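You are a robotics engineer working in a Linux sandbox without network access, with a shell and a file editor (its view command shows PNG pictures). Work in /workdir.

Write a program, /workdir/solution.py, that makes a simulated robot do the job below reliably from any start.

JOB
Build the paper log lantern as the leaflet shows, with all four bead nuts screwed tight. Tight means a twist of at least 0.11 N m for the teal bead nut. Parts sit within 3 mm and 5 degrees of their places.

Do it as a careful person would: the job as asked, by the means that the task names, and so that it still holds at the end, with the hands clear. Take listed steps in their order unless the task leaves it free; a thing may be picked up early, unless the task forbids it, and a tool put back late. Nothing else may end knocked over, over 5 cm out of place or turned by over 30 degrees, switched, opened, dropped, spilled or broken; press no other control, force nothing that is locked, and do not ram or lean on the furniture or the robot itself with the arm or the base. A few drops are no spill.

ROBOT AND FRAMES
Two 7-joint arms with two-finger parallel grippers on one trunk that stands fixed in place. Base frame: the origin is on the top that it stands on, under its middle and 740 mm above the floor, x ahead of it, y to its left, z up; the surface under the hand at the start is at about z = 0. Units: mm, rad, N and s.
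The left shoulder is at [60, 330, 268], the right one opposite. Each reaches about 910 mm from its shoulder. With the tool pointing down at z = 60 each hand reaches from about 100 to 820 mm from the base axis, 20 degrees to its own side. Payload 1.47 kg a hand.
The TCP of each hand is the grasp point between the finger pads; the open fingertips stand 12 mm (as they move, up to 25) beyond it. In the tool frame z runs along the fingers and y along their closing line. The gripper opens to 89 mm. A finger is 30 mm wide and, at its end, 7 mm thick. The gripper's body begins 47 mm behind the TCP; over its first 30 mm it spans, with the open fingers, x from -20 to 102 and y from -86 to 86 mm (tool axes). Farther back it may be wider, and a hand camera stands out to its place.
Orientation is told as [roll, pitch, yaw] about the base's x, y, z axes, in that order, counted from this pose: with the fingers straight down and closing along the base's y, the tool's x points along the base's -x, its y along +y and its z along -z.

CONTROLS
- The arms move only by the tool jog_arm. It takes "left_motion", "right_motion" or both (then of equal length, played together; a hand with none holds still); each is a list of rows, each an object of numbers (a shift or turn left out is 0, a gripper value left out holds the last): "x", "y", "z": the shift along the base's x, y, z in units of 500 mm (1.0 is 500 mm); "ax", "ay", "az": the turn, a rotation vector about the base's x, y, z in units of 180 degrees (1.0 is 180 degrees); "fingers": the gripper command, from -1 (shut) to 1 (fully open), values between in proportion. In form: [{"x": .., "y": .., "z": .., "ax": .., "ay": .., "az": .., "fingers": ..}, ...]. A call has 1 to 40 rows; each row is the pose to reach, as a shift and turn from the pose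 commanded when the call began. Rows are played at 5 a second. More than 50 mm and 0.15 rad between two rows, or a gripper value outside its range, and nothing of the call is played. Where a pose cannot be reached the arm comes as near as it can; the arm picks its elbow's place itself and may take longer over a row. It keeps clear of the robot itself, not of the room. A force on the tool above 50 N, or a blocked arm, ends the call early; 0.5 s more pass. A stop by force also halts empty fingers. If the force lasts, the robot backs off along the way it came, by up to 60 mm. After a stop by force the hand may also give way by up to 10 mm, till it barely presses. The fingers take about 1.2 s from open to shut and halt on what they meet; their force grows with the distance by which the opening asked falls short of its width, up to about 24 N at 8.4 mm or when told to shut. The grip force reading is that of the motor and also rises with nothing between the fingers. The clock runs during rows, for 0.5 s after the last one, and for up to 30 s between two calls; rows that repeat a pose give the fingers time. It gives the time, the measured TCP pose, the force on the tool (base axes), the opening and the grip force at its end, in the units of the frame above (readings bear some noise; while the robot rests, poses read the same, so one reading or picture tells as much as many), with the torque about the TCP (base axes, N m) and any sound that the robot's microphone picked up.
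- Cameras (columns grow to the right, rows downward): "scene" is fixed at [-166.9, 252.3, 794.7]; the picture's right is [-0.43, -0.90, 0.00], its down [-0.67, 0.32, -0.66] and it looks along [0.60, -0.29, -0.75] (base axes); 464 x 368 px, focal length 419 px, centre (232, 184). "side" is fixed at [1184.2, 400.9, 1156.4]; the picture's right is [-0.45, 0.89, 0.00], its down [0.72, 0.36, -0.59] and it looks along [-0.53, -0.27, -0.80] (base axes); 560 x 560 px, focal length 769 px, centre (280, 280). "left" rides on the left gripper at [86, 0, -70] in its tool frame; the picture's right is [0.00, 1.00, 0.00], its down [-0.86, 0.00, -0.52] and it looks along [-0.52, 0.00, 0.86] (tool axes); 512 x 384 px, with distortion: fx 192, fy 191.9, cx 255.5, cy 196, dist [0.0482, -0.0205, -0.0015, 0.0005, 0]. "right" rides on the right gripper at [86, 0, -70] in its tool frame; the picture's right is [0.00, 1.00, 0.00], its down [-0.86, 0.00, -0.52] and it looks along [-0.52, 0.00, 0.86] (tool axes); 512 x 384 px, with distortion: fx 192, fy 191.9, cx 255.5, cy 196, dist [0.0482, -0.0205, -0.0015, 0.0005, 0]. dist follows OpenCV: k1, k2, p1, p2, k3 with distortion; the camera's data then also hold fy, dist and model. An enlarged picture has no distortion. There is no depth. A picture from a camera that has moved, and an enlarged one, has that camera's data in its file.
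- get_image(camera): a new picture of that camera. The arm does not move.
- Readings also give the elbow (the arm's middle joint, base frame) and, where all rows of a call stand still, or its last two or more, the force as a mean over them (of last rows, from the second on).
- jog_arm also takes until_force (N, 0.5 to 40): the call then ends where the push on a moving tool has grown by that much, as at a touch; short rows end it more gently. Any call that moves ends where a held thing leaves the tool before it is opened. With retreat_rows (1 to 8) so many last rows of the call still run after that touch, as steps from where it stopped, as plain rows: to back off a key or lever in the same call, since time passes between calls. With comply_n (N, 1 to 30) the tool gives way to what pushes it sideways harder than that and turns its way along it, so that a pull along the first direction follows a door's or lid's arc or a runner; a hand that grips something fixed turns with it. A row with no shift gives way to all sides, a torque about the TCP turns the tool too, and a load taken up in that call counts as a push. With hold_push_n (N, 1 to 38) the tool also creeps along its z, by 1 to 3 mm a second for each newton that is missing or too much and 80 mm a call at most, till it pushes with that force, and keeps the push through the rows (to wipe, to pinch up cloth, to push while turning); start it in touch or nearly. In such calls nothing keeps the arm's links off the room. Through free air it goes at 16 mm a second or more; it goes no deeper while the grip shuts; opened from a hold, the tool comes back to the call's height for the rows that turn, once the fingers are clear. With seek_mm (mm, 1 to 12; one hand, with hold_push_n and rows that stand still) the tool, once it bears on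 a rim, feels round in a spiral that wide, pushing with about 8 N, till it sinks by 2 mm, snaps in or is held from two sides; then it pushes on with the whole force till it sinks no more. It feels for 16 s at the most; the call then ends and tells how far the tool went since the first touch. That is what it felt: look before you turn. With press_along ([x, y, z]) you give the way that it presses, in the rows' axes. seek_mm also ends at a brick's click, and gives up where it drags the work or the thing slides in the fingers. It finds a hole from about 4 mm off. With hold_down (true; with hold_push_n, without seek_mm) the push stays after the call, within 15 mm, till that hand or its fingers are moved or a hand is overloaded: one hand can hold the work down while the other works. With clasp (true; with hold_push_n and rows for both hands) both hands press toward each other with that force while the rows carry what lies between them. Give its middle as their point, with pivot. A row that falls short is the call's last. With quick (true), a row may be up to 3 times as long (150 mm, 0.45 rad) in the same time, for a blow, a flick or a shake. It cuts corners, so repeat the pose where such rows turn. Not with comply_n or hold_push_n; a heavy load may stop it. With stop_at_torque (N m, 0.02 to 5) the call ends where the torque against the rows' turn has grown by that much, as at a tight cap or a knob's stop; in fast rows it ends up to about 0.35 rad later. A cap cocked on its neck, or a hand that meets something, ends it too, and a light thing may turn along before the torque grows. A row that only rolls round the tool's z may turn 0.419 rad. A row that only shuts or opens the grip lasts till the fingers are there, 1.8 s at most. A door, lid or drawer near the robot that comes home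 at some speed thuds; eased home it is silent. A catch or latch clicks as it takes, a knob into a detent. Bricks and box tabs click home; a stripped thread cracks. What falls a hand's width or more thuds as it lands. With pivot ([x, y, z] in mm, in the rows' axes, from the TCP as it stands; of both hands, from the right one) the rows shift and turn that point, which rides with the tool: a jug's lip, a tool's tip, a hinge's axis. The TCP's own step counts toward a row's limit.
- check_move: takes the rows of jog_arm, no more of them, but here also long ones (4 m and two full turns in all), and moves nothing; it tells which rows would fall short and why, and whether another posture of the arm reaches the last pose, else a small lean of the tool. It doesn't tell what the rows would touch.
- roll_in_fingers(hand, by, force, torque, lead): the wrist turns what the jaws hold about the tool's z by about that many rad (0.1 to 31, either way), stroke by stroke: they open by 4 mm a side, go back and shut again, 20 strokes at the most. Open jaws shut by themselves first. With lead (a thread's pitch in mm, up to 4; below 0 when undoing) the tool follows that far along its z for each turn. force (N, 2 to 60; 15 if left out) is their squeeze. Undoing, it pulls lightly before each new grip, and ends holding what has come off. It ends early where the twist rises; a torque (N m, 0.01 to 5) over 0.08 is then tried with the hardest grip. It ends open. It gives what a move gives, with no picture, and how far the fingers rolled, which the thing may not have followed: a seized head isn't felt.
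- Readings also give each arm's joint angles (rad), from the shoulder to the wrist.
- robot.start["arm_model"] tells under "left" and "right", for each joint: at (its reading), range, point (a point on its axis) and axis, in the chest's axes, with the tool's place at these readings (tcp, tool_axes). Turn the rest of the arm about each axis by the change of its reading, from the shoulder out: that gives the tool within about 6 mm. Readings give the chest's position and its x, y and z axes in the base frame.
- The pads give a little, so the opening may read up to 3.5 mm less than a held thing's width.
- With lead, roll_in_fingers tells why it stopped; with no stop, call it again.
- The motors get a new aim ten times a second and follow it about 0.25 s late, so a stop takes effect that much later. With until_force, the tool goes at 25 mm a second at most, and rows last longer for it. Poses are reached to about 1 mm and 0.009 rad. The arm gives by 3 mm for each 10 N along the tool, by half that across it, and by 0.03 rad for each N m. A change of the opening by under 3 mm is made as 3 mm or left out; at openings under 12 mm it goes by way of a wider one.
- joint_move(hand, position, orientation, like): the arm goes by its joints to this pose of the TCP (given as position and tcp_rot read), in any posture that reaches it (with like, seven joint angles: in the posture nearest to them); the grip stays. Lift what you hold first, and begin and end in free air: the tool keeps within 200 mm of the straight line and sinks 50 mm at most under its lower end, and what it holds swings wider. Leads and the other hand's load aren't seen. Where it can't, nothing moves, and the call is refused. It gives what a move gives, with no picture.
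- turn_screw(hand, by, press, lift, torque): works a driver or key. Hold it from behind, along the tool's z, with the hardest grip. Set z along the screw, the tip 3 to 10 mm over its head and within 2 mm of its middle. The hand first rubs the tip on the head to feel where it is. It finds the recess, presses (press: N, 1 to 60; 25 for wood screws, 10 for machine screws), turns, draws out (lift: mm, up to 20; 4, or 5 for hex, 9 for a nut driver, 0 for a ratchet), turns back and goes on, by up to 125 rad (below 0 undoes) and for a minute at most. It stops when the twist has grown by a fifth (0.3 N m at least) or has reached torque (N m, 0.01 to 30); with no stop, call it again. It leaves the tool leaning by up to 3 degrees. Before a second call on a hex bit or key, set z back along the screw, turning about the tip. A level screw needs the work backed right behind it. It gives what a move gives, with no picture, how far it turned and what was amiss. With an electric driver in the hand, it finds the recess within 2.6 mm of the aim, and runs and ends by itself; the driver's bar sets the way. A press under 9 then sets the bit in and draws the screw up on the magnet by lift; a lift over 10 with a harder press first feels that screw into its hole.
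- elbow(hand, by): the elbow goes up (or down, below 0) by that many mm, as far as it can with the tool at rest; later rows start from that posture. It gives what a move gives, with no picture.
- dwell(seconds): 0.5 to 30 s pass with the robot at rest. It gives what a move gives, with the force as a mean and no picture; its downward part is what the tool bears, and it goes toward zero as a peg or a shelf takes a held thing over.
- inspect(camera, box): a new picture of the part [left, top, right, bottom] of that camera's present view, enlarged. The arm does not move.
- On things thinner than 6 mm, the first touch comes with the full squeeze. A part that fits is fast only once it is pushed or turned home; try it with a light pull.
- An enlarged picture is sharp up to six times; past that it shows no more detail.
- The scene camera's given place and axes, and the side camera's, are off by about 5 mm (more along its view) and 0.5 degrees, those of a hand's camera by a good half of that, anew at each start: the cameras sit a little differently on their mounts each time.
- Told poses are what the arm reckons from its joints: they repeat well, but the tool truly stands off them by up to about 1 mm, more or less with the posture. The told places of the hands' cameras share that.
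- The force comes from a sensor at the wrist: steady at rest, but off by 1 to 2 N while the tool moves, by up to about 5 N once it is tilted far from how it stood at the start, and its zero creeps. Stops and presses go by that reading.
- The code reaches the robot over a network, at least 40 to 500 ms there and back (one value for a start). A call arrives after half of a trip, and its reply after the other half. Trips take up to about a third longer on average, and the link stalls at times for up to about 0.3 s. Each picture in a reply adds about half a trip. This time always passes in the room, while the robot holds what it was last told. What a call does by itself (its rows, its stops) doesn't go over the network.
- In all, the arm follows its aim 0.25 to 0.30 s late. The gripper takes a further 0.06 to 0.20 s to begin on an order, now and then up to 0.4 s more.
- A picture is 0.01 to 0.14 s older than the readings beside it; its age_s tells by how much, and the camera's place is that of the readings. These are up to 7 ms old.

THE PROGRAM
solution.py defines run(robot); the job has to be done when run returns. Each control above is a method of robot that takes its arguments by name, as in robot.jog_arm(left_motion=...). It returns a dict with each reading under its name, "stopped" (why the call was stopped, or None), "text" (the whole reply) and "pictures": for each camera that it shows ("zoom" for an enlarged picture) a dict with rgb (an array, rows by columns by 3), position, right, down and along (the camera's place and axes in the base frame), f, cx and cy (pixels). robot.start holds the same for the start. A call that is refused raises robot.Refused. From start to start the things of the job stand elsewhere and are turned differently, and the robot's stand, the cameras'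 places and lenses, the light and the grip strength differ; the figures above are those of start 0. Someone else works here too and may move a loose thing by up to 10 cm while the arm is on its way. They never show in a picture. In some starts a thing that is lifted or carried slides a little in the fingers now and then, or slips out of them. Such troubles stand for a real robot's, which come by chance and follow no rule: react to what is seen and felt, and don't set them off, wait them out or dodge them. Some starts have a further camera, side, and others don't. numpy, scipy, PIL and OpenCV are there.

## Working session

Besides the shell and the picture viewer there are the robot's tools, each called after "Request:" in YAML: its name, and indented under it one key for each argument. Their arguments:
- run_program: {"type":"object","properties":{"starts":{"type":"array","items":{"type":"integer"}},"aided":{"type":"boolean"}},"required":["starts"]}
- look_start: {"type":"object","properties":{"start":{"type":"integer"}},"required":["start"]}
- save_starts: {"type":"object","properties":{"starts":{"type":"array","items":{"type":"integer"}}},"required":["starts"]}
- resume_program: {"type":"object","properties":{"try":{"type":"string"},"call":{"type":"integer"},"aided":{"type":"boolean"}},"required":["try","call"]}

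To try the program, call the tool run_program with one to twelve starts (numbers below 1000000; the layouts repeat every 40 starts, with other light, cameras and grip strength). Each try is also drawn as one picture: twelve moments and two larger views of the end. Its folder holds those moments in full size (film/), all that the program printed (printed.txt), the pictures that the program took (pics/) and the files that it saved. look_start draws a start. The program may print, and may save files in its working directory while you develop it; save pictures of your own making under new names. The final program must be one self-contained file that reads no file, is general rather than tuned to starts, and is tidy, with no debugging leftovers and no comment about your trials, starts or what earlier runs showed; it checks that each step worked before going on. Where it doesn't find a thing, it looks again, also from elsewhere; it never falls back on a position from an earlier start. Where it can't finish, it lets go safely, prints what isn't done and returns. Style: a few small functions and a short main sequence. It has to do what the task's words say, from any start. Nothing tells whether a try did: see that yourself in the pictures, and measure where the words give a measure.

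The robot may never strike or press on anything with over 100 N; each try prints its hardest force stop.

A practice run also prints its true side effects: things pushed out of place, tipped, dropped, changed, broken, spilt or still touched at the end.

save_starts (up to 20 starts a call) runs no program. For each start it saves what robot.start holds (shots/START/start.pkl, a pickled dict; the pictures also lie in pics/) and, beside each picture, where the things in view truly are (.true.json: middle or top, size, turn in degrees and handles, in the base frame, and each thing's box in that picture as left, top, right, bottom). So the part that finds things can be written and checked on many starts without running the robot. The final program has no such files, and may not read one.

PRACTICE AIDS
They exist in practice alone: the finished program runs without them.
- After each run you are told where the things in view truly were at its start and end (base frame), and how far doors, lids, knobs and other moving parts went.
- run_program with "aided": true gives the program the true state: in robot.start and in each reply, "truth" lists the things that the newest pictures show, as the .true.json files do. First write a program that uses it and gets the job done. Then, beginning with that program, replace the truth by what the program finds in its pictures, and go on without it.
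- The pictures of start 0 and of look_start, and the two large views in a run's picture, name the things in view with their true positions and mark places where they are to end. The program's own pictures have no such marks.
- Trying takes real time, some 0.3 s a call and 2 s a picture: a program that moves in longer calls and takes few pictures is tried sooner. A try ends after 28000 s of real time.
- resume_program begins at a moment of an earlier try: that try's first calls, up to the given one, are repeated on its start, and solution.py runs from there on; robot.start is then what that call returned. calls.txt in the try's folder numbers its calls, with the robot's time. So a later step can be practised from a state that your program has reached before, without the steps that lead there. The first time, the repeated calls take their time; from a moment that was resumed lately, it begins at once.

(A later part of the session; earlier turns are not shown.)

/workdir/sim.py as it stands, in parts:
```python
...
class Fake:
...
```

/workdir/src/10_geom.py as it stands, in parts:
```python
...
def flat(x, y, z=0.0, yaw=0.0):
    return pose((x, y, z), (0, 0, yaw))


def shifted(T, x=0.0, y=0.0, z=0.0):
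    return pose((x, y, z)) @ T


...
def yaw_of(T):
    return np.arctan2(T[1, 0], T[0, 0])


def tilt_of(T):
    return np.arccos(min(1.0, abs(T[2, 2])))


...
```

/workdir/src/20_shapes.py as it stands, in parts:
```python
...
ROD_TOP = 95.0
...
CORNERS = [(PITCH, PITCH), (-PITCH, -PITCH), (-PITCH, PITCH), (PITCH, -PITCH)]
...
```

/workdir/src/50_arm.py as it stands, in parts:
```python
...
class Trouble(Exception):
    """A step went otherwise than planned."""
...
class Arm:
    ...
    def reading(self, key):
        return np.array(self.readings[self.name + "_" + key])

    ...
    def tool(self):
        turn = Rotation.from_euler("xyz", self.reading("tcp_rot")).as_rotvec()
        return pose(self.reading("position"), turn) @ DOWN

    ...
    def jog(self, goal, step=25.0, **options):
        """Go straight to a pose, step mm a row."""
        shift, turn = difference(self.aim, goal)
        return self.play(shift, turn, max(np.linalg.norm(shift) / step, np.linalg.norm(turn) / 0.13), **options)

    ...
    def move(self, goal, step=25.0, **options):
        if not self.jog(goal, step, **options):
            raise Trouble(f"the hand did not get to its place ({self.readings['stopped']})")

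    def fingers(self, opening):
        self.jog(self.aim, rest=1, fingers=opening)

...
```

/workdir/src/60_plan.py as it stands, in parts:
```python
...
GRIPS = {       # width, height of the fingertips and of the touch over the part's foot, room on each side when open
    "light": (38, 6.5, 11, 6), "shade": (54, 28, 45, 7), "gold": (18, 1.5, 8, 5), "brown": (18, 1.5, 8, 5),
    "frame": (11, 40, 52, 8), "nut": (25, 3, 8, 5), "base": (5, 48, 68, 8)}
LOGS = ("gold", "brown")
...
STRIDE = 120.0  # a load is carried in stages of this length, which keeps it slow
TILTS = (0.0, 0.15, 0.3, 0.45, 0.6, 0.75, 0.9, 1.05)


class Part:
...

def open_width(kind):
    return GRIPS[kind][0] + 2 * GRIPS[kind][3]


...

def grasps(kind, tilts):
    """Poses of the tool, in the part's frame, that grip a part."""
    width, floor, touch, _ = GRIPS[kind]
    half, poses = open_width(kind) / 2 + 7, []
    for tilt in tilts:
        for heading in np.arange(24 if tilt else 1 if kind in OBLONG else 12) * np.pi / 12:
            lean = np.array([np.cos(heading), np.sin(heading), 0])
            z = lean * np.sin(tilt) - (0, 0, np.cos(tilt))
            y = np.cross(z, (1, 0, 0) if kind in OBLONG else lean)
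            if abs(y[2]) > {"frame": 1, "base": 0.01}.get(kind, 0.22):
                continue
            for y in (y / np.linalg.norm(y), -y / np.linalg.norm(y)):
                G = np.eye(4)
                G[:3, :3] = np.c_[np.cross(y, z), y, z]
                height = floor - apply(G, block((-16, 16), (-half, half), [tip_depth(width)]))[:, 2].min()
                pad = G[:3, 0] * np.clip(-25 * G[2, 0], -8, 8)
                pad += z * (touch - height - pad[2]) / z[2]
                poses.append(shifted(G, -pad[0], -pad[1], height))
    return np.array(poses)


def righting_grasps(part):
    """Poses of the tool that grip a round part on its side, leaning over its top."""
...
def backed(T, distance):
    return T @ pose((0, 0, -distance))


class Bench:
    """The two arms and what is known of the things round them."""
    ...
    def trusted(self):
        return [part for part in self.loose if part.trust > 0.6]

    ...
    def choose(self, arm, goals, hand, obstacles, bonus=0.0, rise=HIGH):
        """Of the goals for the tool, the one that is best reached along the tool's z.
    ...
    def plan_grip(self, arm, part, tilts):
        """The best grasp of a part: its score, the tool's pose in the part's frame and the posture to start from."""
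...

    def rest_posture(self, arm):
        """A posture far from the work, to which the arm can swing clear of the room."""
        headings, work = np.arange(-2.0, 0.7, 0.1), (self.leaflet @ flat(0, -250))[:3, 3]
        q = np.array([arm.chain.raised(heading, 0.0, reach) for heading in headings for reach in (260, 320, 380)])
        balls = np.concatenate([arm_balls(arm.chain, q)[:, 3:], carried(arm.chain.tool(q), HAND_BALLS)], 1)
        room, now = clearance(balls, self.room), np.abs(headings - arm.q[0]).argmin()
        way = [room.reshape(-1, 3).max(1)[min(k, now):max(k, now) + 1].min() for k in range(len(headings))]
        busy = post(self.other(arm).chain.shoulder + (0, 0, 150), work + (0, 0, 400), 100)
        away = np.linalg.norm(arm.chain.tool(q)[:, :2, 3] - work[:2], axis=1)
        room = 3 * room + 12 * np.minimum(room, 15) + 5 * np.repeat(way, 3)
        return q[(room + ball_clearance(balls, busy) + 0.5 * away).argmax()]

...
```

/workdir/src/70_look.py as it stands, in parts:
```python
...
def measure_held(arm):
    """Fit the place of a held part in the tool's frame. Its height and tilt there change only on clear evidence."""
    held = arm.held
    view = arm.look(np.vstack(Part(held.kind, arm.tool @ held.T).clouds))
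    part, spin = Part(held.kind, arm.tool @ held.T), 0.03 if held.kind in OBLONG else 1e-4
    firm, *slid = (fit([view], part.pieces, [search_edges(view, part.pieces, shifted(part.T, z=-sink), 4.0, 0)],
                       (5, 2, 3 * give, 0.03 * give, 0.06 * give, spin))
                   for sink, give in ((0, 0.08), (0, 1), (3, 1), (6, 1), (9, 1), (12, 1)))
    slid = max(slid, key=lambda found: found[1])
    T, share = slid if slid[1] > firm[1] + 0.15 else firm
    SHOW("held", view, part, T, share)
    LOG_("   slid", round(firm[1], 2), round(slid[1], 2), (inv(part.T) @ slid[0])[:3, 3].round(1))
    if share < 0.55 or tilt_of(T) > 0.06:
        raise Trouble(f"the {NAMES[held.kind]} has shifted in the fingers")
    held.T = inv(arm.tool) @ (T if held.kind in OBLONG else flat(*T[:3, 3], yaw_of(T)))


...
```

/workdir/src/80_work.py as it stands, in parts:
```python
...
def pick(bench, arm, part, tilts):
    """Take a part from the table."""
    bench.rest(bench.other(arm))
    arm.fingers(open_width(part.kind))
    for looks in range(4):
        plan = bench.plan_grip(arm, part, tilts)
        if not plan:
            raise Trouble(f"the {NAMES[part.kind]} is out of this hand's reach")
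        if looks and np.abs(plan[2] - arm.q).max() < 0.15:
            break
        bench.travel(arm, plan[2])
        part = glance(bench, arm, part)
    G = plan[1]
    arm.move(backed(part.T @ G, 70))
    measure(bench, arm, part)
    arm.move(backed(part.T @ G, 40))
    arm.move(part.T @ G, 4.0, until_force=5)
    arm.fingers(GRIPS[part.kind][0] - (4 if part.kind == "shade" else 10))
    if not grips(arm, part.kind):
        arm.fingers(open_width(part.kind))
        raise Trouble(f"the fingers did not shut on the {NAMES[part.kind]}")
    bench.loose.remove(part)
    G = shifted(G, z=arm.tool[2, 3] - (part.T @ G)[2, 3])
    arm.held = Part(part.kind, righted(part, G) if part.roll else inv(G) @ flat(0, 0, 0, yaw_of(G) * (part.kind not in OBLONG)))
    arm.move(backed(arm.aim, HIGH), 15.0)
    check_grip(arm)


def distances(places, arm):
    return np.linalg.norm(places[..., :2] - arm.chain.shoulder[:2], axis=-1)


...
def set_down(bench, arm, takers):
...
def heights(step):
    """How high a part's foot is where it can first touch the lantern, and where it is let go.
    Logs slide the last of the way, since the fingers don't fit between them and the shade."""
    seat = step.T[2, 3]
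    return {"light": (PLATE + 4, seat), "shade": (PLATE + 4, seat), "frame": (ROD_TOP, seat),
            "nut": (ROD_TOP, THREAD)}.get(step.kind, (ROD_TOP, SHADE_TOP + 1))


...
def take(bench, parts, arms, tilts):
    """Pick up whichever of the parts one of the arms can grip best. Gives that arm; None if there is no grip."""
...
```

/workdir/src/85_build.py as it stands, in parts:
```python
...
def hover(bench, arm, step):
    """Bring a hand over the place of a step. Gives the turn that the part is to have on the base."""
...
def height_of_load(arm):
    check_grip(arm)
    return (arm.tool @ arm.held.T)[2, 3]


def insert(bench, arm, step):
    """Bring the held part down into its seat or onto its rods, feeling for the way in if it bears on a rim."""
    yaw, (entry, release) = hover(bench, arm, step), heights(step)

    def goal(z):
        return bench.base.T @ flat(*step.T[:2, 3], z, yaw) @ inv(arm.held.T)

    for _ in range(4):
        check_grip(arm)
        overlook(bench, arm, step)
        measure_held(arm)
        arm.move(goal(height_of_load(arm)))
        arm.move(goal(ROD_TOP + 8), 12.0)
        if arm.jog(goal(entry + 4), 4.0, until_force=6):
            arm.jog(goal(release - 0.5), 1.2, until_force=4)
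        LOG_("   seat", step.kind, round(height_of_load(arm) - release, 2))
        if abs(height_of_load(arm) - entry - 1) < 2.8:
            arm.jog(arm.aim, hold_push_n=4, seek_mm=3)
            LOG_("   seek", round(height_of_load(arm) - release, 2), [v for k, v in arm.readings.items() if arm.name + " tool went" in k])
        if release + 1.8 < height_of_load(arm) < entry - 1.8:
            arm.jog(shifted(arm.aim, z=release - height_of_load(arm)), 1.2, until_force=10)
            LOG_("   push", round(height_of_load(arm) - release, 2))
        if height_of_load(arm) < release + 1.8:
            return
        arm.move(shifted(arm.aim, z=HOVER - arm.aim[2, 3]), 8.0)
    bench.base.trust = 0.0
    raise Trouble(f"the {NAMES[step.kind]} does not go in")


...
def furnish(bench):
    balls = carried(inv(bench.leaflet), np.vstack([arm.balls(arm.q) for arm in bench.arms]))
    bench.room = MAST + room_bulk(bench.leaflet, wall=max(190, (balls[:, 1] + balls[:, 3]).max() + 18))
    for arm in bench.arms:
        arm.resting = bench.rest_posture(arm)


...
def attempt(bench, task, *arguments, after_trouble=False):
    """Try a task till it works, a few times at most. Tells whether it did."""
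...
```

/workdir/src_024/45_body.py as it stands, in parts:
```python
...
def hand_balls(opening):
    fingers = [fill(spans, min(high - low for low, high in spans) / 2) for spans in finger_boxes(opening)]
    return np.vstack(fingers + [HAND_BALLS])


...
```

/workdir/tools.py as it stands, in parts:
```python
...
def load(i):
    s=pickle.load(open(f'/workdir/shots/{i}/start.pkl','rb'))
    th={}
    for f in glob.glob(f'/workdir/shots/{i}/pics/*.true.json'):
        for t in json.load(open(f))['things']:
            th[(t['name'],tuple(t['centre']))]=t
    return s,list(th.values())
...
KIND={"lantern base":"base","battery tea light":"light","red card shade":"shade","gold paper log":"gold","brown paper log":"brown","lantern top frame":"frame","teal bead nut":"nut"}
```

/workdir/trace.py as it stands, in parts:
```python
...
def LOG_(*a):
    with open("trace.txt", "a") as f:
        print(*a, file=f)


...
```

```bash
cd /workdir && cp -r src src_027 && python - <<'E'
import re
def sub(f, a, b, n=1):
    s=open(f).read(); assert s.count(a)>=1, (f,a); assert n!=1 or s.count(a)==1,(f,a,s.count(a)); open(f,'w').write(s.replace(a,b))
B='src/85_build.py'
sub(B,'''    yaw, (entry, release) = hover(bench, arm, step), heights(step)
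''','''    yaw, (entry, release) = hover(bench, arm, step), heights(step)
    seated = release + (3.0 if step.kind == "nut" else 1.8)
''')
sub(B,'''        arm.move(goal(ROD_TOP + 8), 12.0)
        if arm.jog''','''        arm.move(goal(ROD_TOP + 8), 12.0)
        above, weight = arm.aim, -arm.reading("contact_force")[2]
        if arm.jog''')
sub(B,'''        if abs(height_of_load(arm) - entry - 1) < 2.8:
            arm.jog(arm.aim, hold_push_n=4, seek_mm=3)
''','''        if abs(height_of_load(arm) - entry - 1) < 2.8:
            arm.jog(arm.aim, hold_push_n=4, seek_mm=3)
            arm.aim = arm.tool
''')
sub(B,'''        if release + 1.8 < height_of_load(arm) < entry - 1.8:''','''        if seated < height_of_load(arm) < entry - 1.8:''')
sub(B,'''        if height_of_load(arm) < release + 1.8:
            return
''','''        if height_of_load(arm) < seated:
            return
        below = arm.aim
        arm.move(shifted(below, z=above[2, 3] - below[2, 3]), 4.0)
        if -arm.reading("contact_force")[2] > weight + 1.5:     # the lantern hangs on the part, so it is in after all
            LOG_("   caught")
            return arm.move(shifted(below, z=1), 2.0)
''')
L='src/70_look.py'
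sub(L,'''    T, share = slid if slid[1] > firm[1] + 0.15 else firm
''','''    T, share = slid if slid[1] > firm[1] + 0.15 and (slid[0][2, 3] < part.T[2, 3] or firm[1] < 0.6) else firm
''')
sub(L,"if share < 0.55 or tilt_of(T) > 0.06:","if share < 0.48 or tilt_of(T) > 0.06:")
P='src/60_plan.py'
sub(P,'''def grasps(kind, tilts):
    """Poses of the tool, in the part's frame, that grip a part."""
    width, floor, touch, _ = GRIPS[kind]
    half, poses = open_width(kind) / 2 + 7, []
''','''def grasps(kind, tilts, skew=0.0):
    """Poses of the tool, in the part's frame, that grip a part. Fingers that stand askew turn it as they shut."""
    width, floor, touch, _ = GRIPS[kind]
    half, poses = open_width(kind, skew) / 2 + 7, []
''')
sub(P,'''            if abs(y[2]) > {"frame": 1, "base": 0.01}.get(kind, 0.22):
''','''            if abs(y[2]) * half > {"frame": 99, "base": 0.2}.get(kind, 0.22 * (open_width(kind) / 2 + 7)):
''')
sub(P,'''                poses.append(shifted(G, -pad[0], -pad[1], height))
''','''                poses.append(flat(0, 0, 0, skew) @ shifted(G, -pad[0], -pad[1], height))
''')
sub(P,'''def open_width(kind):
    return GRIPS[kind][0] + 2 * GRIPS[kind][3]
''','''def open_width(kind, skew=0.0):
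    return GRIPS[kind][0] / np.cos(skew) + 30 * abs(np.tan(skew)) + 2 * GRIPS[kind][3]
''')
E
grep -n "plan_grip" src/*.py sim.py | cut -c1-170; cat src/20_shapes.py | sed -n 1,81p
```

```text
src/60_plan.py:150:    def plan_grip(self, arm, part, tilts):
src/80_work.py:31:        plan = bench.plan_grip(arm, part, tilts)
src/80_work.py:81:            if plan and (kind == "base" or bench.plan_grip(taker, Part(kind, places[plan[1]]), UPRIGHT)):
src/80_work.py:141:             for part in parts for arm in arms for plan in [bench.plan_grip(arm, part, tilts)] if plan]
src/85_build.py:201:    carriers = [arm for arm in arms if bench.plan_grip(arm, base, TILTS)]


# ---------------------------------------------------------------- shapes, as convex point clouds

def ring(radius, z, x=0.0, y=0.0, n=24):
    a = np.arange(n) * 2 * np.pi / n
    return np.stack([x + radius * np.cos(a), y + radius * np.sin(a), np.full(n, float(z))], 1)


def lathe(profile, x=0.0, y=0.0, n=24):
    return np.vstack([ring(radius, z, x, y, n) for radius, z in profile])


def block(xs, ys, zs):
    return np.array([[x, y, z] for x in xs for y in ys for z in zs], float)


def bar(radius, xs, ys, zs):
    """A bar along x with rounded edges, whose middles run through ys and zs."""
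    return (block(xs, ys, zs)[:, None] + ring(radius, 0, n=20)[:, [2, 0, 1]]).reshape(-1, 3)


PITCH = 47.0        # from the middle to a rod or a hole
PLATE = 14.0        # thickness of the base
ROD_TOP = 95.0
LOG = 16.0          # height of a log
FRAME = 6.0         # thickness of the top frame
CORNERS = [(PITCH, PITCH), (-PITCH, -PITCH), (-PITCH, PITCH), (PITCH, -PITCH)]
LOG_BODY = np.vstack([bar(6.1, (-62.8, 62.8), (-2.8, 2.8), (6.1, 9.9)), bar(4.9, (-64, 64), (-2.8, 2.8), (6.1, 9.9))])
HANDLE = [bar(5.6, (-26, 26), [0], [52])] + [lathe([(5.6, FRAME), (5.6, 42)], x, n=12) for x in (-38, 38)]
RODS = [lathe([(2.6, PLATE), (2.6, ROD_TOP - 1.5), (1.8, ROD_TOP)], x, y, 16) for x, y in CORNERS]

SOLIDS = {
    "base": [np.vstack([block((-66, 66), (-66, 66), (0, PLATE - 1)), block((-65, 65), (-65, 65), [PLATE])])] + RODS,
    "frame": [block((-64, 64), (-64, 64), (0, FRAME))] + HANDLE,
    "shade": [lathe([(27, 0), (27, 59)], n=48)],
    "gold": [LOG_BODY],
    "brown": [LOG_BODY],
    "light": [lathe([(19, 0), (19, 15.7)]), lathe([(2.2, 16), (4.6, 22.7), (0.5, 35)], n=12)],
    "nut": [lathe([(12.6, 0), (12.6, 13), (11.7, 15), (9.9, 18), (6.5, 20.5), (2, 22)])],
}
HOLES = [ring(3.55, LOG - 0.4, x) for x in (-PITCH, PITCH)]
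MARKS = {
    "base": [ring(23.6, PLATE + 3)],
    "frame": [ring(3.7, FRAME, x, y) for x, y in CORNERS] + [ring(22, FRAME)],
    "shade": [ring(23.9, 59, n=48)],
    "gold": HOLES,
    "brown": HOLES,
    "light": [],
    "nut": [],
}
ROLLS = {"light": (1.57, 2.34), "shade": (1.57,), "nut": (1.57, 2.18)}     # how a round part can lie after a fall


def middle_of(kind):
    return (SOLIDS[kind][0].min(0) + SOLIDS[kind][0].max(0)) / 2


def lying(kind, roll):
    """The pose of a part that lies rolled about its x, with its middle over the origin."""
    T = pose(turn=(roll, 0, 0))
    return shifted(T, 0, -(T[:3, :3] @ middle_of(kind))[1], -apply(T, np.vstack(SOLIDS[kind]))[:, 2].min())


def tip_depth(opening):
    """How far the fingertips stand beyond the TCP."""
    return np.sqrt(55.0 ** 2 - (opening / 2 - 8.5) ** 2) - 30.0


def finger_boxes(opening):
    """Pad, backing, knuckle and link of both fingers, as x, y and z spans in the tool frame."""
    y, tip = opening / 2, tip_depth(opening)
    one = [((-16, 16), (y, y + 7), (tip - 39, tip)),
           ((-8, 8), (y, y + 14), (tip - 45, tip - 8)),
           ((-14, 14), (y + 2, y + 19), (tip - 72, tip - 39)),
           ((-8, 8), (y + 15, y + 36), (tip - 80, tip - 48)),
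           ((-8, 8), (y + 25, y + 48), (tip - 100, tip - 58))]
    return one + [(xs, (-ys[1], -ys[0]), zs) for xs, ys, zs in one]


PALM = ((-21, 30), (-52, 52), (-75, -47))
```

```bash
cd /workdir && python - <<'E'
def sub(f, a, b, n=1):
    s=open(f).read(); assert s.count(a)>=1, (f,a); assert n!=1 or s.count(a)==1,(f,a,s.count(a)); open(f,'w').write(s.replace(a,b))
P='src/60_plan.py'
s=open(P).read()
i=s.index("    def plan_grip("); j=s.index("    def rest_posture(")
s=s[:i]+'''    def plan_grip(self, arm, part, tilts):
        """The best grasp of a part: its score, the tool's pose in the part's frame, the posture to start from and
        the skew of the fingers. A log that is hard to reach may be taken near an end, and askew."""
        toppled, awkward = part.roll and part.kind not in LOGS, len(tilts) > 1 and part.kind in LOGS
        for skew in SKEWS if awkward else (0.0,):
            poses, obstacles = righting_grasps(part) if toppled else grasps(part.kind, tilts, skew), self.obstacles(part)
            leans = np.arccos(-poses[:, 2, 2].clip(-1, 1)) + 10 * poses[:, 2, 1] ** 2 + 2 * abs(skew)
            if awkward:
                poses, leans = np.vstack([flat(x, 0) @ poses for x in (0, -45, 45)]), np.r_[leans, leans + 0.25, leans + 0.25]
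            if part.kind == "base":
                poses, leans = np.vstack([flat(x, y, 0, np.arctan2(x, -y)) @ poses for x, y in CORNERS]), np.tile(leans, 4)
                obstacles += part.bulk
            found = self.choose(arm, part.T @ poses, hand_balls(open_width(part.kind, skew)), obstacles,
                                leans * (10 if toppled else -10))
            if found:
                return found[0], poses[found[1]], found[2], skew
        return None

'''+s[j:]
s=s.replace('''TILTS = (0.0, 0.15, 0.3, 0.45, 0.6, 0.75, 0.9, 1.05)
''','''TILTS = (0.0, 0.15, 0.3, 0.45, 0.6, 0.75, 0.9, 1.05)
SKEWS = (0.0, 0.4, -0.4, 0.8, -0.8)
''')
open(P,'w').write(s)
W='src/80_work.py'
sub(W,'''    G = plan[1]
    arm.move(backed(part.T @ G, 70))
''','''    _, G, _, skew = plan
    arm.jog(arm.aim, fingers=open_width(part.kind, skew))
    arm.move(backed(part.T @ G, 70))
''')
sub(W,'''        arm.fingers(open_width(part.kind))
        raise Trouble(f"the fingers did not shut''','''        arm.fingers(open_width(part.kind, skew))
        raise Trouble(f"the fingers did not shut''')
sub(W,'''    G = shifted(G, z=arm.tool[2, 3] - (part.T @ G)[2, 3])
''','''    G = flat(G[0, 3], 0, arm.tool[2, 3] - (part.T @ G)[2, 3], -skew) @ shifted(G, x=-G[0, 3])
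''')
sub(W,"arm.jog(arm.aim, fingers=open_width(part.kind, skew))","arm.fingers(open_width(part.kind, skew))")
E
sed -n 1,53p src/10_geom.py; ./build.sh; cat > t6.py <<'E'
from sim import *
import time
s,th=load(14); f=Fake(s); b=f.b=Bench(f); b.leaflet=L[14]; furnish(b)
for dx in (0,15,30,45,60,80):
  o=[]
  for yaw in (60,71,79,90):
    p=Part('gold',flat(857+dx,55,0,np.radians(yaw))); b.loose=[p, Part('base',flat(519,106,0,1.55)), Part('frame',flat(519,106,78,1.55))]
    t=time.time()
    r=[b.plan_grip(a,p,TILTS) for a in b.arms]
    o.append(' '.join('-' if not x else f"{x[3]}/{np.arccos(-x[1][2,2]):.2f}/{x[1][0,3]:.0f}" for x in r))
  print(dx,o,round(time.time()-t,1))
E
python t6.py
```

```text
import cv2
import numpy as np
from scipy.ndimage import binary_fill_holes
from scipy.optimize import least_squares
from scipy.spatial.distance import cdist
from scipy.spatial.transform import Rotation

# ---------------------------------------------------------------- poses (4 x 4, mm and rad)

DOWN = np.diag([-1.0, 1.0, -1.0, 1.0])      # the tool with its fingers straight down


def pose(position=(0, 0, 0), turn=(0, 0, 0)):
    T = np.eye(4)
    T[:3, :3], T[:3, 3] = Rotation.from_rotvec(turn).as_matrix(), position
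    return T


def flat(x, y, z=0.0, yaw=0.0):
    return pose((x, y, z), (0, 0, yaw))


def shifted(T, x=0.0, y=0.0, z=0.0):
    return pose((x, y, z)) @ T


def apply(T, points):
    return points @ np.swapaxes(T[..., :3, :3], -1, -2) + T[..., None, :3, 3]


def yaw_of(T):
    return np.arctan2(T[1, 0], T[0, 0])


def tilt_of(T):
    return np.arccos(min(1.0, abs(T[2, 2])))


def difference(A, B):
    """The shift and the turn, in base axes, that lead from pose A to pose B."""
    return B[:3, 3] - A[:3, 3], Rotation.from_matrix(B[:3, :3] @ A[:3, :3].T).as_rotvec()


def apart(A, B):
    return np.linalg.norm(A[:2, 3] - B[:2, 3])


def outside(a, b):
    """The signed distance from a corner, given the signed distances from its two sides."""
    return np.hypot(np.maximum(a, 0), np.maximum(b, 0)) + np.minimum(np.maximum(a, b), 0)


inv = np.linalg.inv
0 ['-0.8/0.75/-7 0.0/0.75/-59', '0.8/1.05/13 -0.4/0.75/-54', '0.8/0.90/10 -0.8/0.75/-52', '0.8/0.75/7 -'] 0.4
15 ['-0.8/0.90/-10 0.0/0.75/-59', '- -0.8/0.90/-55', '0.8/1.05/13 -0.8/0.90/-55', '0.8/0.90/10 -'] 0.4
30 ['- -0.8/0.90/-55', '- -0.8/1.05/-58', '- -', '0.8/1.05/13 -'] 0.4
45 ['- -', '- -', '- -', '0.8/1.05/58 -'] 0.4
60 ['- -', '- -', '- -', '- -'] 0.4
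80 ['- -', '- -', '- -', '- -'] 0.4
```

```bash
cd /workdir && cat > t21.py <<'E'
from sim import *
rows=[]
for k in range(40):
    s,th=load(k); f=Fake(s); b=Bench(f)
    for t in (th.values() if isinstance(th,dict) else th):
        pass
    break
print(type(th), (list(th)[:2]))
E
python t21.py; sed -n 1,60p sim.py
```

```text
<class 'list'> [{'name': 'lantern base', 'centre': [436.0, 95.0, 48.0], 'size': [132.0, 132.0, 95.0], 'yaw': -93.0, 'tilt': 0, 'foot_top_z': [0.0, 95.0], 'box': [203, 130, 277, 213]}, {'name': 'battery tea light', 'centre': [690.0, -94.0, 18.0], 'size': [38.0, 38.0, 35.0], 'yaw': -56.0, 'tilt': 0, 'foot_top_z': [0.0, 35.0]}]
from tools import *; from dbg import *
import time,sys
g=src(); L=pickle.load(open('leaf.pkl','rb'))
log=[]
g.update(LOG_=lambda *a: log.append(a) if a[0] in('FETCH','TROUBLE') else None, TRACE=lambda *a:None, SHOW=lambda *a:None, OFFSET=np.zeros(2))
g.update(glance=lambda b,a,p:p, measure=lambda *a:None, measure_base=lambda *a:True, measure_held=lambda *a:None, calibrate=lambda *a:None,
  grips=lambda *a:True, tighten=lambda *a:True, along_grain=lambda v,T:T, close_view=lambda *a:None, locate=lambda v,p,r=0:(p.T,1.), survey=lambda b:None, print=lambda *a:None)
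globals().update({k:v for k,v in g.items() if k not in('print','__builtins__')})
class Fake:
    class Refused(Exception): pass
    def __init__(s,start): s.start=start; s.calls=0; s.worst=(99,); s.r={}
    def put(s,arm,q,check=True):
        T=arm.chain.tool(q[None])[0]; n=arm.name
        return {n+'_joint angles':q,n+'_position':T[:3,3],n+'_tcp_rot':Rotation.from_matrix((T@DOWN)[:3,:3]).as_euler('xyz'),'stopped':None,'text':'',n+'_moment':np.zeros(3)}
    def joint_move(s,hand,like,**k):
        s.calls+=1; return s.put(s.b.arms[hand=='right'],np.array(like))
    def jog_arm(s,left_motion=None,right_motion=None,**k):
        s.calls+=1
        arm=s.b.arms[left_motion is None]; rows=left_motion or right_motion; q=arm.q[None]; T0=arm.tool; out={}
        for r in rows[::4]+rows[-1:]:
            T=pose(T0[:3,3]+500*np.array([r[c] for c in 'xyz']),np.pi*np.array([r['a'+c] for c in 'xyz'])); T[:3,:3]=T[:3,:3]@T0[:3,:3]
            q2,ok=arm.chain.solve(T[None],q,12)
            if not ok[0] or arm.chain.room(q2)[0]<-0.05: log.append(('IKFAIL',arm.name,T[:3,3].round(),q2.round(1))); break
            q=q2
        if 'fingers' in rows[0]: out[arm.name+'_grip_width']=max((rows[0]['fingers']+1)*44.35,0)
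        out.update(s.put(arm,q[0]))
        if 'stop_at_torque' in k: out['stopped']='torque'
        return out
def simulate(i,jitter=0):
    s,th=load(i); f=Fake(s); b=f.b=Bench(f); b.leaflet=L[i]; log.clear(); rng=np.random.default_rng(i+jitter)
    for t in th:
        p=Part(KIND[t['name']],flat(*t['centre'][:2],0,np.radians(t['yaw']))); b.loose.append(p); p.trust=1
    furnish(b)
    for a in b.arms: b.readings.update(f.put(a,a.q)); a.aim=a.tool
    miss=missing(b); n=len(th)
    steps=[x for k,x in enumerate(STEPS)]
    g['missing']=lambda b:[]
    old=[p for p in b.loose if p.kind=='base'][0].T
    attempt(b,withdraw); ok=attempt(b,prepare)
    for st in STEPS:
        if not ok: break
        if not any(p.kind==st.kind for p in b.loose): b.built.append(st); continue
        ok=attempt(b,add_part,st)
    return b,ok,old,miss
if __name__=='__main__':
  for i in eval(sys.argv[1]):
    t0=time.time(); b,ok,old,miss=simulate(i)
    seq=''.join((a[2][0].upper() if a[4]>1 else a[2][0]) for a in log if a[0]=='FETCH')
    print(i,'OK' if ok else 'FAIL at %d'%len(b.built),seq,'base',old[:2,3].round(),b.base and apart(old,b.base.T)>5 and b.base.T[:2,3].round(),miss,b.robot.calls,round(time.time()-t0),sorted({str(a[1:]) for a in log if a[0]!='FETCH'})[:4],flush=True)
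```

```bash
cd /workdir && cat > t21.py <<'E'
from sim import *
rows={}
for k in range(40):
    s,th=load(k); f=Fake(s); b=Bench(f)
    for t in th:
        c=np.array(t['centre'],float); d=min(distances(c,a) for a in b.arms)
        rows.setdefault(KIND[t['name']],[]).append((int(d),k,int(np.hypot(*c[:2]))))
for k,v in rows.items():
    v.sort(); print(k,'far',v[::-1][:7],'near',v[:3], 'axis', sorted(x[2] for x in v)[::-1][:4])
E
python t21.py
```

```text
base far [(514, 30, 469), (513, 34, 469), (510, 14, 529), (497, 6, 480), (496, 22, 470), (495, 35, 464), (493, 28, 450)] near [(174, 33, 406), (179, 21, 356), (179, 23, 346)] axis [543, 529, 525, 512]
light far [(831, 16, 825), (820, 4, 849), (819, 30, 829), (784, 20, 816), (763, 6, 759), (735, 15, 777), (721, 34, 733)] near [(145, 2, 190), (228, 8, 187), (236, 38, 161)] axis [849, 829, 825, 816]
shade far [(625, 39, 653), (588, 15, 603), (559, 2, 786), (554, 16, 601), (540, 23, 517), (520, 12, 574), (512, 26, 469)] near [(119, 6, 309), (169, 17, 178), (203, 29, 162)] axis [786, 719, 653, 603]
gold far [(842, 14, 858), (828, 29, 861), (813, 36, 806), (803, 19, 799), (802, 34, 834), (799, 32, 824), (795, 24, 816)] near [(106, 2, 403), (120, 2, 260), (125, 31, 268)] axis [861, 858, 834, 830]
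brown far [(571, 2, 742), (563, 38, 688), (496, 26, 516), (484, 38, 665), (480, 13, 417), (475, 3, 537), (461, 37, 432)] near [(122, 5, 217), (136, 31, 345), (147, 36, 218)] axis [742, 688, 665, 641]
frame far [(513, 25, 555), (488, 0, 528), (486, 31, 466), (485, 36, 460), (465, 4, 494), (452, 32, 507), (450, 16, 458)] near [(366, 1, 478), (382, 13, 422), (382, 18, 395)] axis [555, 528, 510, 507]
nut far [(785, 28, 797), (784, 22, 782), (767, 30, 769), (751, 39, 782), (729, 24, 749), (723, 25, 718), (719, 20, 712)] near [(132, 11, 387), (155, 11, 241), (161, 31, 407)] axis [802, 797, 794, 782]
```

```bash
cd /workdir && cat build.sh; cat > exp_far.py <<'E'


SKEWS = (0.8, -0.8, 0.4, -0.4, 0.0)
def truth_logs(bench, arm, tag):
    truth = bench.robot.get_image(camera=arm.name).get("truth")
    LOG_("   TRUTH", tag, [(t["name"][:4], t.get("centre"), t.get("yaw"), t.get("tilt")) for t in truth if "log" in t["name"] and np.hypot(*(t.get("centre", [0, 0])[:2] - arm.aim[:2, 3])) < 200])

def far_one(bench):
    parts = [p for p in bench.trusted() if p.kind == "gold"]
    far = max(parts, key=lambda p: min(distances(p.T[:3, 3], a) for a in bench.arms))
    arm = take(bench, [far], bench.arms, TILTS)
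    if not arm:
        raise Trouble("no grip")
    T = arm.tool @ arm.held.T
    truth_logs(bench, arm, ("held", T[:3, 3].round(), round(np.degrees(yaw_of(T)))))
    set_down(bench, arm, bench.arms)
    T = bench.loose[-1].T
    truth_logs(bench, arm, ("down", T[:3, 3].round(), round(np.degrees(yaw_of(T)))))

def run(robot):
    bench = Bench(robot)
    attempt(bench, find_room) and attempt(bench, loose_base)
    for _ in range(3):
        attempt(bench, far_one)
    attempt(bench, withdraw)
E
./build.sh exp_far.py
```

```text
#!/bin/bash
# development build: sources + tracing + an optional experiment that overrides run
cd /workdir; cat src/*.py trace.py $1 > solution.py; python -m py_compile solution.py
```

Request:
run_program:
  starts: [94,29]
  aided: true

```text
start 94: the program ran to its end; ended at 259 s after 110 calls; force stops 0; side effects: none; picture: runs/028_start94/film.png
truly, at the start (base frame, mm): lantern base middle [519.0, 106.0, 48.0], turned 89.0 degrees; battery tea light middle [322.0, -192.0, 18.0], turned 70.0 degrees; red card shade middle [105.0, -17.0, 30.0], turned -168.0 degrees; gold paper log middle [857.0, 54.0, 8.0], turned -101.0 degrees; gold paper log middle [632.0, -28.0, 8.0], turned -100.0 degrees; brown paper log middle [368.0, 165.0, 8.0], turned -140.0 degrees; brown paper log middle [356.0, 14.0, 8.0], turned -114.0 degrees; gold paper log middle [752.0, -102.0, 8.0], turned -29.0 degrees; gold paper log middle [751.0, 115.0, 8.0], turned -124.0 degrees; brown paper log middle [232.0, 34.0, 8.0], turned -73.0 degrees; brown paper log middle [75.0, -136.0, 8.0], turned -154.0 degrees; lantern top frame middle [459.0, -164.0, 30.0], turned -92.0 degrees; teal bead nut middle [612.0, -160.0, 11.0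], turned -157.0 degrees; teal bead nut middle [515.0, -66.0, 11.0], turned 20.0 degrees; teal bead nut middle [253.0, -80.0, 11.0], turned -130.0 degrees; teal bead nut middle [88.0, 70.0, 11.0], turned -45.0 degrees
truly, at the end (base frame, mm): lantern base middle [519.0, 106.0, 48.0], turned 89.0 degrees; battery tea light middle [322.0, -192.0, 18.0], turned 70.0 degrees; red card shade middle [105.0, -17.0, 30.0], turned -168.0 degrees; gold paper log middle [666.0, 250.0, 9.0], turned 26.0 degrees; gold paper log middle [506.0, 263.0, 8.0], turned -30.0 degrees; brown paper log middle [368.0, 165.0, 8.0], turned -140.0 degrees; brown paper log middle [356.0, 14.0, 8.0], turned -114.0 degrees; gold paper log middle [306.0, 261.0, 8.0], turned 60.0 degrees; gold paper log middle [751.0, 115.0, 8.0], turned -124.0 degrees; brown paper log middle [232.0, 34.0, 8.0], turned -73.0 degrees; brown paper log middle [75.0, -136.0, 8.0], turned -154.0 degrees; lantern top frame middle [459.0, -164.0, 30.0], turned -92.0 degrees; teal bead nut middle [612.0, -160.0, 11.0], turned -157.0 degrees; teal bead nut middle [515.0, -66.0, 11.0], turned 20.0 degrees; teal bead nut middle [253.0, -80.0, 11.0], turned -130.0 degrees; teal bead nut middle [88.0, 70.0, 11.0], turned -45.0 degrees
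trouble: the hand did not get to its place (stopped in row 4 (left hand): the held thing left the tool; the commanded pose is now the measured one)
trouble: the gold log lies otherwise than it seemed

start 29: the program ran to its end; ended at 250 s after 101 calls; force stops 0; side effects: none; picture: runs/028_start29/film.png
truly, at the start (base frame, mm): lantern base middle [507.0, 139.0, 48.0], turned -98.0 degrees; battery tea light middle [386.0, 29.0, 18.0], turned 157.0 degrees; red card shade middle [98.0, -130.0, 30.0], turned 124.0 degrees; gold paper log middle [791.0, 44.0, 8.0], turned -168.0 degrees; gold paper log middle [644.0, 158.0, 8.0], turned 74.0 degrees; brown paper log middle [337.0, 139.0, 8.0], turned 90.0 degrees; brown paper log middle [223.0, -169.0, 8.0], turned 5.0 degrees; gold paper log middle [692.0, -165.0, 8.0], turned 130.0 degrees; gold paper log middle [856.0, -100.0, 8.0], turned 179.0 degrees; brown paper log middle [206.0, 129.0, 8.0], turned -56.0 degrees; brown paper log middle [230.0, -12.0, 8.0], turned -87.0 degrees; lantern top frame middle [438.0, -132.0, 30.0], turned 4.0 degrees; teal bead nut middle [469.0, 11.0, 11.0], turned -160.0 degrees; teal bead nut middle [643.0, -72.0, 11.0], turned -100.0 degrees; teal bead nut middle [174.0, -80.0, 11.0], turned -36.0 degrees; teal bead nut middle [312.0, 19.0, 11.0], turned 156.0 degrees
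truly, at the end (base frame, mm): lantern base middle [507.0, 139.0, 48.0], turned -98.0 degrees; battery tea light middle [386.0, 29.0, 18.0], turned 157.0 degrees; red card shade middle [98.0, -130.0, 30.0], turned 124.0 degrees; gold paper log middle [773.0, 65.0, 9.0], turned 143.0 degrees; gold paper log middle [697.0, 254.0, 8.0], turned 120.0 degrees; brown paper log middle [337.0, 139.0, 8.0], turned 90.0 degrees; brown paper log middle [223.0, -169.0, 8.0], turned 5.0 degrees; gold paper log middle [572.0, -21.0, 8.0], turned -180.0 degrees; gold paper log middle [147.0, 5.0, 8.0], turned -30.0 degrees; brown paper log middle [206.0, 129.0, 8.0], turned -56.0 degrees; brown paper log middle [230.0, -12.0, 8.0], turned -87.0 degrees; lantern top frame middle [438.0, -132.0, 30.0], turned 4.0 degrees; teal bead nut middle [469.0, 11.0, 11.0], turned -160.0 degrees; teal bead nut middle [643.0, -72.0, 11.0], turned -100.0 degrees; teal bead nut middle [174.0, -80.0, 11.0], turned -36.0 degrees; teal bead nut middle [312.0, 19.0, 11.0], turned 156.0 degrees
trouble: the hand did not get to its place (stopped in row 6 (left hand): the held thing left the tool; the commanded pose is now the measured one)
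```

```bash
cd /workdir && for s in 94 29; do grep -E "FETCH|TRUTH|TROUBLE|locate gold|until_force|w=1[0-9]\.[0-9]/2.*" runs/028_start$s/trace.txt | grep -v joint_move | cut -c1-230; echo; done
```

```text
FETCH gold left [854.  52.] 0.0 8
  #1 locate gold share=0.64 at [854.9  53.1  -0. ] yaw=79.0 moved [ 1.31 -0.54 -0.  ] [-0. -0.  4.]
  #2 locate gold1.57 share=0.89 at [855.2  57.1   0. ] yaw=78.8 moved [5.28 0.17 0.  ] [ 0.  -0.   3.8]
  [76.2] l jog_arm 11 rows to [ 17.8 -25.8 -24.9] f=None {'until_force': 5} ->  p=[846.4, 68.6, 29.4] r=[0.004, 0.899, 2.176] F=[-1.3, -0.5, -1.6] M=[-0.13, -0.25, 0.14] w=66.9/0.1 
TROUBLE the hand did not get to its place (stopped in row 4 (left hand): the held thing left the tool; the commanded pose is now the measured one)
   TRUTH [('paper log', [849.0, 56.0, 9.0], -66.0, 45), ('paper log', [751.0, 115.0, 8.0], -124.0, 0)]
FETCH gold right [752. -98.] 0.0 8
  #3 locate gold share=0.99 at [ 753.5 -104.9   -0. ] yaw=151.2 moved [-4.75  5.21 -0.  ] [0.  0.  1.2]
  [106.2] r jog_arm 10 rows to [  5.7   1.7 -39.6] f=None {'until_force': 5} ->  p=[754.3, -104.9, 28.8] r=[0.002, 0.148, -2.848] F=[-0.1, 0.1, 0.0] M=[-0.02, -0.01, 0.0] w=66.9/0.0 
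  [108.6] r jog_arm 2 rows to [0. 0. 0.] f=None  ->  p=[754.2, -104.9, 28.6] r=[0.002, 0.148, -2.848] F=[-0.2, 0.1, 0.2] M=[-0.03, -0.06, -0.01] w=18.0/26.8 
  [111.6] r jog_arm 10 rows to [-21.4  -6.5 148.3] f=None  ->  p=[732.8, -111.3, 176.8] r=[0.002, 0.147, -2.848] F=[-0.1, 0.2, -0.4] M=[-0.02, -0.02, -0.01] w=18.0/27.9 
   TRUTH ('held', array([ 732., -112.,  148.]), -163) [('gold', [632.0, -28.0, 8.0], -100.0, 0), ('gold', [731.0, -112.0, 156.0], 17.0, 0)]
  [126.8] r jog_arm 12 rows to [   8.2   14.2 -108.8] f=None {'until_force': 6} ->  p=[305.1, 257.8, 67.8] r=[-0.003, 0.152, -2.096] F=[-0.1, 0.0, -0.2] M=[-0.01, -0.02, -0.01] w=18.0/27.0 
  [131.2] r jog_arm 17 rows to [  3.    5.2 -39.6] f=None {'until_force': 4} ->  p=[308.0, 262.5, 28.9] r=[-0.003, 0.152, -2.096] F=[0.0, 0.0, -0.1] M=[0.0, 0.0, 0.0] w=18.0/27.5 
   TRUTH ('down', array([308., 262.,   0.]), -120) [('brow', [368.0, 165.0, 8.0], -140.0, 0), ('gold', [306.0, 261.0, 8.0], 60.0, 0)]
FETCH gold left [851.  55.] 0.0 8
  #4 locate gold share=0.50 at [847.1  57.6  -0. ] yaw=114.1 moved [ 2.77 -0.2  -0.  ] [0.  0.  1.6]
  #5 locate gold0.01 share=0.89 at [847.3  57.1  -0. ] yaw=114.0 moved [ 2.21 -0.17 -0.  ] [-0.   0.   1.5]
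TROUBLE the gold log lies otherwise than it seemed
   TRUTH [('paper log', [849.0, 56.0, 9.0], -66.0, 45), ('paper log', [632.0, -28.0, 8.0], -100.0, 0), ('paper log', [751.0, 115.0, 8.0], -124.0, 0)]
FETCH gold left [847.31536583  57.10671063] -0.79 8
  #6 locate gold0.01 share=0.93 at [847.3  57.3  -0. ] yaw=114.0 moved [ 0.17 -0.02 -0.  ] [-0.  0. -0.]
  [176.5] l jog_arm 10 rows to [ 25.6  -9.4 -29.3] f=None {'until_force': 5} ->  p=[837.4, 60.5, 30.2] r=[0.0, 0.752, 2.786] F=[-1.0, 0.5, -0.6] M=[-0.1, -0.17, -0.03] w=67.1/0.1 
  [181.5] l jog_arm 10 rows to [-96.   35.2 109.8] f=None  ->  p=[741.3, 95.9, 140.3] r=[0.0, 0.754, 2.785] F=[-0.9, 0.5, -1.1] M=[-0.11, -0.19, -0.04] w=19.6/27.0 
   TRUTH ('held', array([758., 106., 104.]), 160) [('gold', [754.0, 90.0, 115.0], -29.0, 53), ('gold', [632.0, -28.0, 8.0], -100.0, 0), ('gold', [751.0, 115.0, 8.0], -124.0, 0)]
  [193.2] l jog_arm 11 rows to [ 93.5 -12.  -56.6] f=None {'until_force': 6} ->  p=[605.9, 272.3, 56.9] r=[0.946, 0.498, -2.034] F=[-1.2, 0.4, -0.5] M=[-0.07, -0.14, -0.06] w=19.6/27.7 
  [198.4] l jog_arm 17 rows to [ 34.   -4.4 -20.6] f=None {'until_force': 4} ->  p=[639.9, 268.7, 36.4] r=[0.946, 0.498, -2.032] F=[-1.0, 0.3, -0.4] M=[-0.06, -0.11, -0.04] w=19.6/27.2 
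   TRUTH ('down', array([658., 262.,   0.]), -150) [('gold', [666.0, 250.0, 9.0], 26.0, 90), ('brow', [368.0, 165.0, 8.0], -140.0, 0)]
FETCH gold left [630. -32.] 0.0 8
  #7 locate gold share=0.67 at [630.2 -26.7  -0. ] yaw=80.4 moved [-0.67 -0.25 -0.  ] [-0.   0.  -2.1]
  #8 locate gold0.01 share=0.92 at [629.4 -29.3  -0. ] yaw=80.3 moved [-3.32  0.12 -0.  ] [ 0.  -0.  -2.2]
  #9 locate gold1.57 share=0.90 at [630.5 -26.1   0. ] yaw=80.3 moved [-0.06 -0.55  0.  ] [-0.   0.  -2.2]
  [225.7] l jog_arm 11 rows to [  0.   0. -40.] f=None {'until_force': 5} ->  p=[629.9, -29.3, 27.3] r=[0.003, 0.0, 2.201] F=[0.5, 0.0, 0.1] M=[0.0, 0.08, -0.01] w=67.1/0.0 
  [227.9] l jog_arm 2 rows to [0. 0. 0.] f=None  ->  p=[629.8, -29.1, 27.0] r=[0.003, 0.0, 2.201] F=[0.3, 0.1, 0.2] M=[0.03, 0.09, 0.0] w=18.0/25.0 
  [230.9] l jog_arm 10 rows to [  0.  -0. 150.] f=None  ->  p=[629.2, -29.1, 176.0] r=[0.003, 0.0, 2.201] F=[0.6, -0.2, -0.4] M=[0.02, 0.1, -0.01] w=18.0/24.8 
   TRUTH ('held', array([629., -29., 149.]), 126) [('gold', [629.0, -28.0, 158.0], -54.0, 0), ('gold', [751.0, 115.0, 8.0], -124.0, 0)]
  [243.3] l jog_arm 12 rows to [  -0.   -0. -110.] f=None {'until_force': 6} ->  p=[508.0, 262.3, 66.6] r=[-0.001, 0.002, 2.616] F=[0.5, -0.1, -0.1] M=[0.02, 0.08, -0.01] w=18.0/24.6 
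  [247.7] l jog_arm 17 rows to [  0.   0. -40.] f=None {'until_force': 4} ->  p=[508.0, 262.1, 27.2] r=[-0.003, 0.002, 2.616] F=[0.7, -0.1, 0.5] M=[0.02, 0.12, -0.01] w=18.0/25.5 
   TRUTH ('down', array([508., 262.,   0.]), 150) [('gold', [666.0, 250.0, 9.0], 26.0, 90), ('gold', [506.0, 263.0, 8.0], -30.0, 0), ('brow', [368.0, 165.0, 8.0], -140.0, 0)]

FETCH gold right [850. -96.] 0.0 8
  #1 locate gold share=0.88 at [ 857.  -100.1   -0. ] yaw=-0.9 moved [-2.05 -1.05 -0.  ] [-0.   0.  -0.9]
  [78.9] r jog_arm 11 rows to [ 12.3  12.3 -36. ] f=None {'until_force': 5} ->  p=[810.5, -101.2, 31.3] r=[0.0, 0.448, -2.354] F=[0.3, 0.2, 0.4] M=[-0.05, 0.05, 0.0] w=66.8/0.0 
  [81.4] r jog_arm 2 rows to [0. 0. 0.] f=None  ->  p=[811.7, -100.9, 33.8] r=[0.002, 0.453, -2.354] F=[0.3, -0.2, 3.2] M=[-0.06, -0.02, -0.04] w=18.0/21.1 
  [84.3] r jog_arm 10 rows to [-46.2 -46.1 135.1] f=None  ->  p=[763.7, -146.9, 165.3] r=[0.0, 0.449, -2.354] F=[-0.6, 0.6, 0.3] M=[-0.12, -0.06, -0.06] w=18.0/21.7 
   TRUTH ('held', array([ 797., -112.,  131.]), 45) [('gold', [791.0, 44.0, 8.0], -168.0, 0), ('gold', [692.0, -165.0, 8.0], 130.0, 0), ('gold', [799.0, -112.0, 141.0], -134.0, 0)]
  [100.1] r jog_arm 11 rows to [-41.4  23.9 -99. ] f=None {'until_force': 6} ->  p=[203.7, -27.7, 69.6] r=[0.0, 0.449, -0.527] F=[0.3, -0.1, 0.2] M=[-0.01, 0.01, -0.01] w=18.0/21.5 
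  [104.2] r jog_arm 16 rows to [-15.1   8.7 -36. ] f=None {'until_force': 4} ->  p=[189.3, -19.4, 34.3] r=[0.0, 0.449, -0.527] F=[0.2, -0.1, 0.2] M=[0.0, 0.0, 0.0] w=18.0/21.6 
   TRUTH ('down', array([147.,   4.,   0.]), 150) [('brow', [223.0, -169.0, 8.0], 5.0, 0), ('gold', [147.0, 5.0, 8.0], -30.0, 0), ('brow', [206.0, 129.0, 8.0], -56.0, 0), ('brow', [230.0, -12.0, 8.0], -87.0, 0)]
FETCH gold left [796.  45.] 0.0 8
  #2 locate gold share=0.95 at [795.   44.8   0. ] yaw=12.3 moved [-0.99  0.01  0.  ] [-0.   0.  -2.7]
  [137.9] l jog_arm 10 rows to [ 14.5  -9.6 -36. ] f=None {'until_force': 5} ->  p=[793.8, 45.9, 31.3] r=[-0.002, 0.449, 2.555] F=[0.4, 0.5, -0.1] M=[-0.04, 0.0, -0.05] w=66.5/0.0 
TROUBLE the hand did not get to its place (stopped in row 6 (left hand): the held thing left the tool; the commanded pose is now the measured one)
   TRUTH [('paper log', [773.0, 65.0, 9.0], 143.0, 90), ('paper log', [644.0, 158.0, 8.0], 74.0, 0), (' bead nut', [643.0, -72.0, 11.0], -100.0, 0)]
FETCH gold right [ 686. -160.] 0.0 8
  #3 locate gold share=0.74 at [ 693.  -165.4   -0. ] yaw=129.6 moved [ 1.72  1.23 -0.  ] [-0.   0.   2.1]
  [169.7] r jog_arm 11 rows to [  0.   0. -40.] f=None {'until_force': 5} ->  p=[693.7, -165.8, 26.7] r=[-0.004, 0.002, 3.062] F=[0.0, 0.1, 0.2] M=[-0.01, 0.0, 0.0] w=66.5/0.0 
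   TRUTH ('held', array([ 693., -165.,  151.]), 175) [('gold', [693.0, -166.0, 159.0], 175.0, 1)]
  [184.3] r jog_arm 11 rows to [   0.   -0. -110.] f=None {'until_force': 6} ->  p=[572.0, -21.0, 65.4] r=[0.001, -0.004, 3.14] F=[0.2, -0.2, 0.1] M=[0.02, 0.03, 0.0] w=18.0/18.9 
  [188.7] r jog_arm 17 rows to [  0.   0. -40.] f=None {'until_force': 4} ->  p=[572.5, -20.8, 26.3] r=[0.001, -0.002, 3.14] F=[0.3, 0.1, 0.4] M=[0.0, -0.02, 0.0] w=18.0/19.3 
   TRUTH ('down', array([572., -21.,   0.]), 180) [('gold', [644.0, 158.0, 8.0], 74.0, 0), ('gold', [572.0, -21.0, 8.0], -180.0, 0)]
FETCH gold left [642. 164.] 0.0 8
  #4 locate gold share=0.87 at [647.1 157.1  -0. ] yaw=74.3 moved [-1.11  0.66 -0.  ] [-0.   0.  -0.7]
  [221.0] l jog_arm 11 rows to [  0.   0. -40.] f=None {'until_force': 5} ->  p=[646.9, 157.5, 25.9] r=[-0.002, 0.0, 2.094] F=[0.0, 0.6, -0.3] M=[-0.09, -0.01, 0.0] w=66.8/0.1 
  [223.2] l jog_arm 2 rows to [0. 0. 0.] f=None  ->  p=[646.8, 157.5, 26.1] r=[-0.002, 0.0, 2.094] F=[-0.3, 0.4, 0.1] M=[-0.03, -0.01, 0.0] w=18.0/21.2 
  [226.3] l jog_arm 10 rows to [  0.   0. 150.] f=None  ->  p=[646.9, 157.3, 175.4] r=[0.0, -0.002, 2.094] F=[0.1, 0.3, -0.6] M=[-0.03, 0.01, 0.0] w=18.0/20.7 
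   TRUTH ('held', array([647., 157., 149.]), 120) [('gold', [773.0, 65.0, 9.0], 143.0, 90), ('gold', [647.0, 157.0, 159.0], 120.0, 0), ('gold', [572.0, -21.0, 8.0], -180.0, 0)]
  [234.1] l jog_arm 12 rows to [   0.    0. -110.] f=None {'until_force': 6} ->  p=[697.1, 254.0, 65.9] r=[-0.002, 0.0, 2.094] F=[0.1, 0.2, -0.4] M=[-0.01, 0.0, -0.01] w=18.0/21.2 
  [238.2] l jog_arm 16 rows to [  0.   0. -40.] f=None {'until_force': 4} ->  p=[696.6, 253.9, 26.4] r=[-0.002, 0.0, 2.094] F=[0.3, 0.3, -0.4] M=[-0.02, 0.03, -0.01] w=18.0/21.5 
   TRUTH ('down', array([697., 254.,   0.]), 120) [('gold', [697.0, 254.0, 8.0], 120.0, 0)]
```

```bash
cd /workdir && ./build.sh && (timeout 500 python sim.py '[14,29,36,2]' | cut -c1-200)
```

```text
14 OK llllllllrrrrrlllllrl base [519. 106.] False [] 418 40 []
29 OK lllrrrrrrrrlllllr base [507. 139.] False [] 372 22 []
36 OK rrrrrrllllllllrrr base [458. 125.] False [] 359 23 []
2 OK lrrrrrrlrlrrrrrrrr base [ 291. -268.] [ 414. -710.] [] 439 31 []
```

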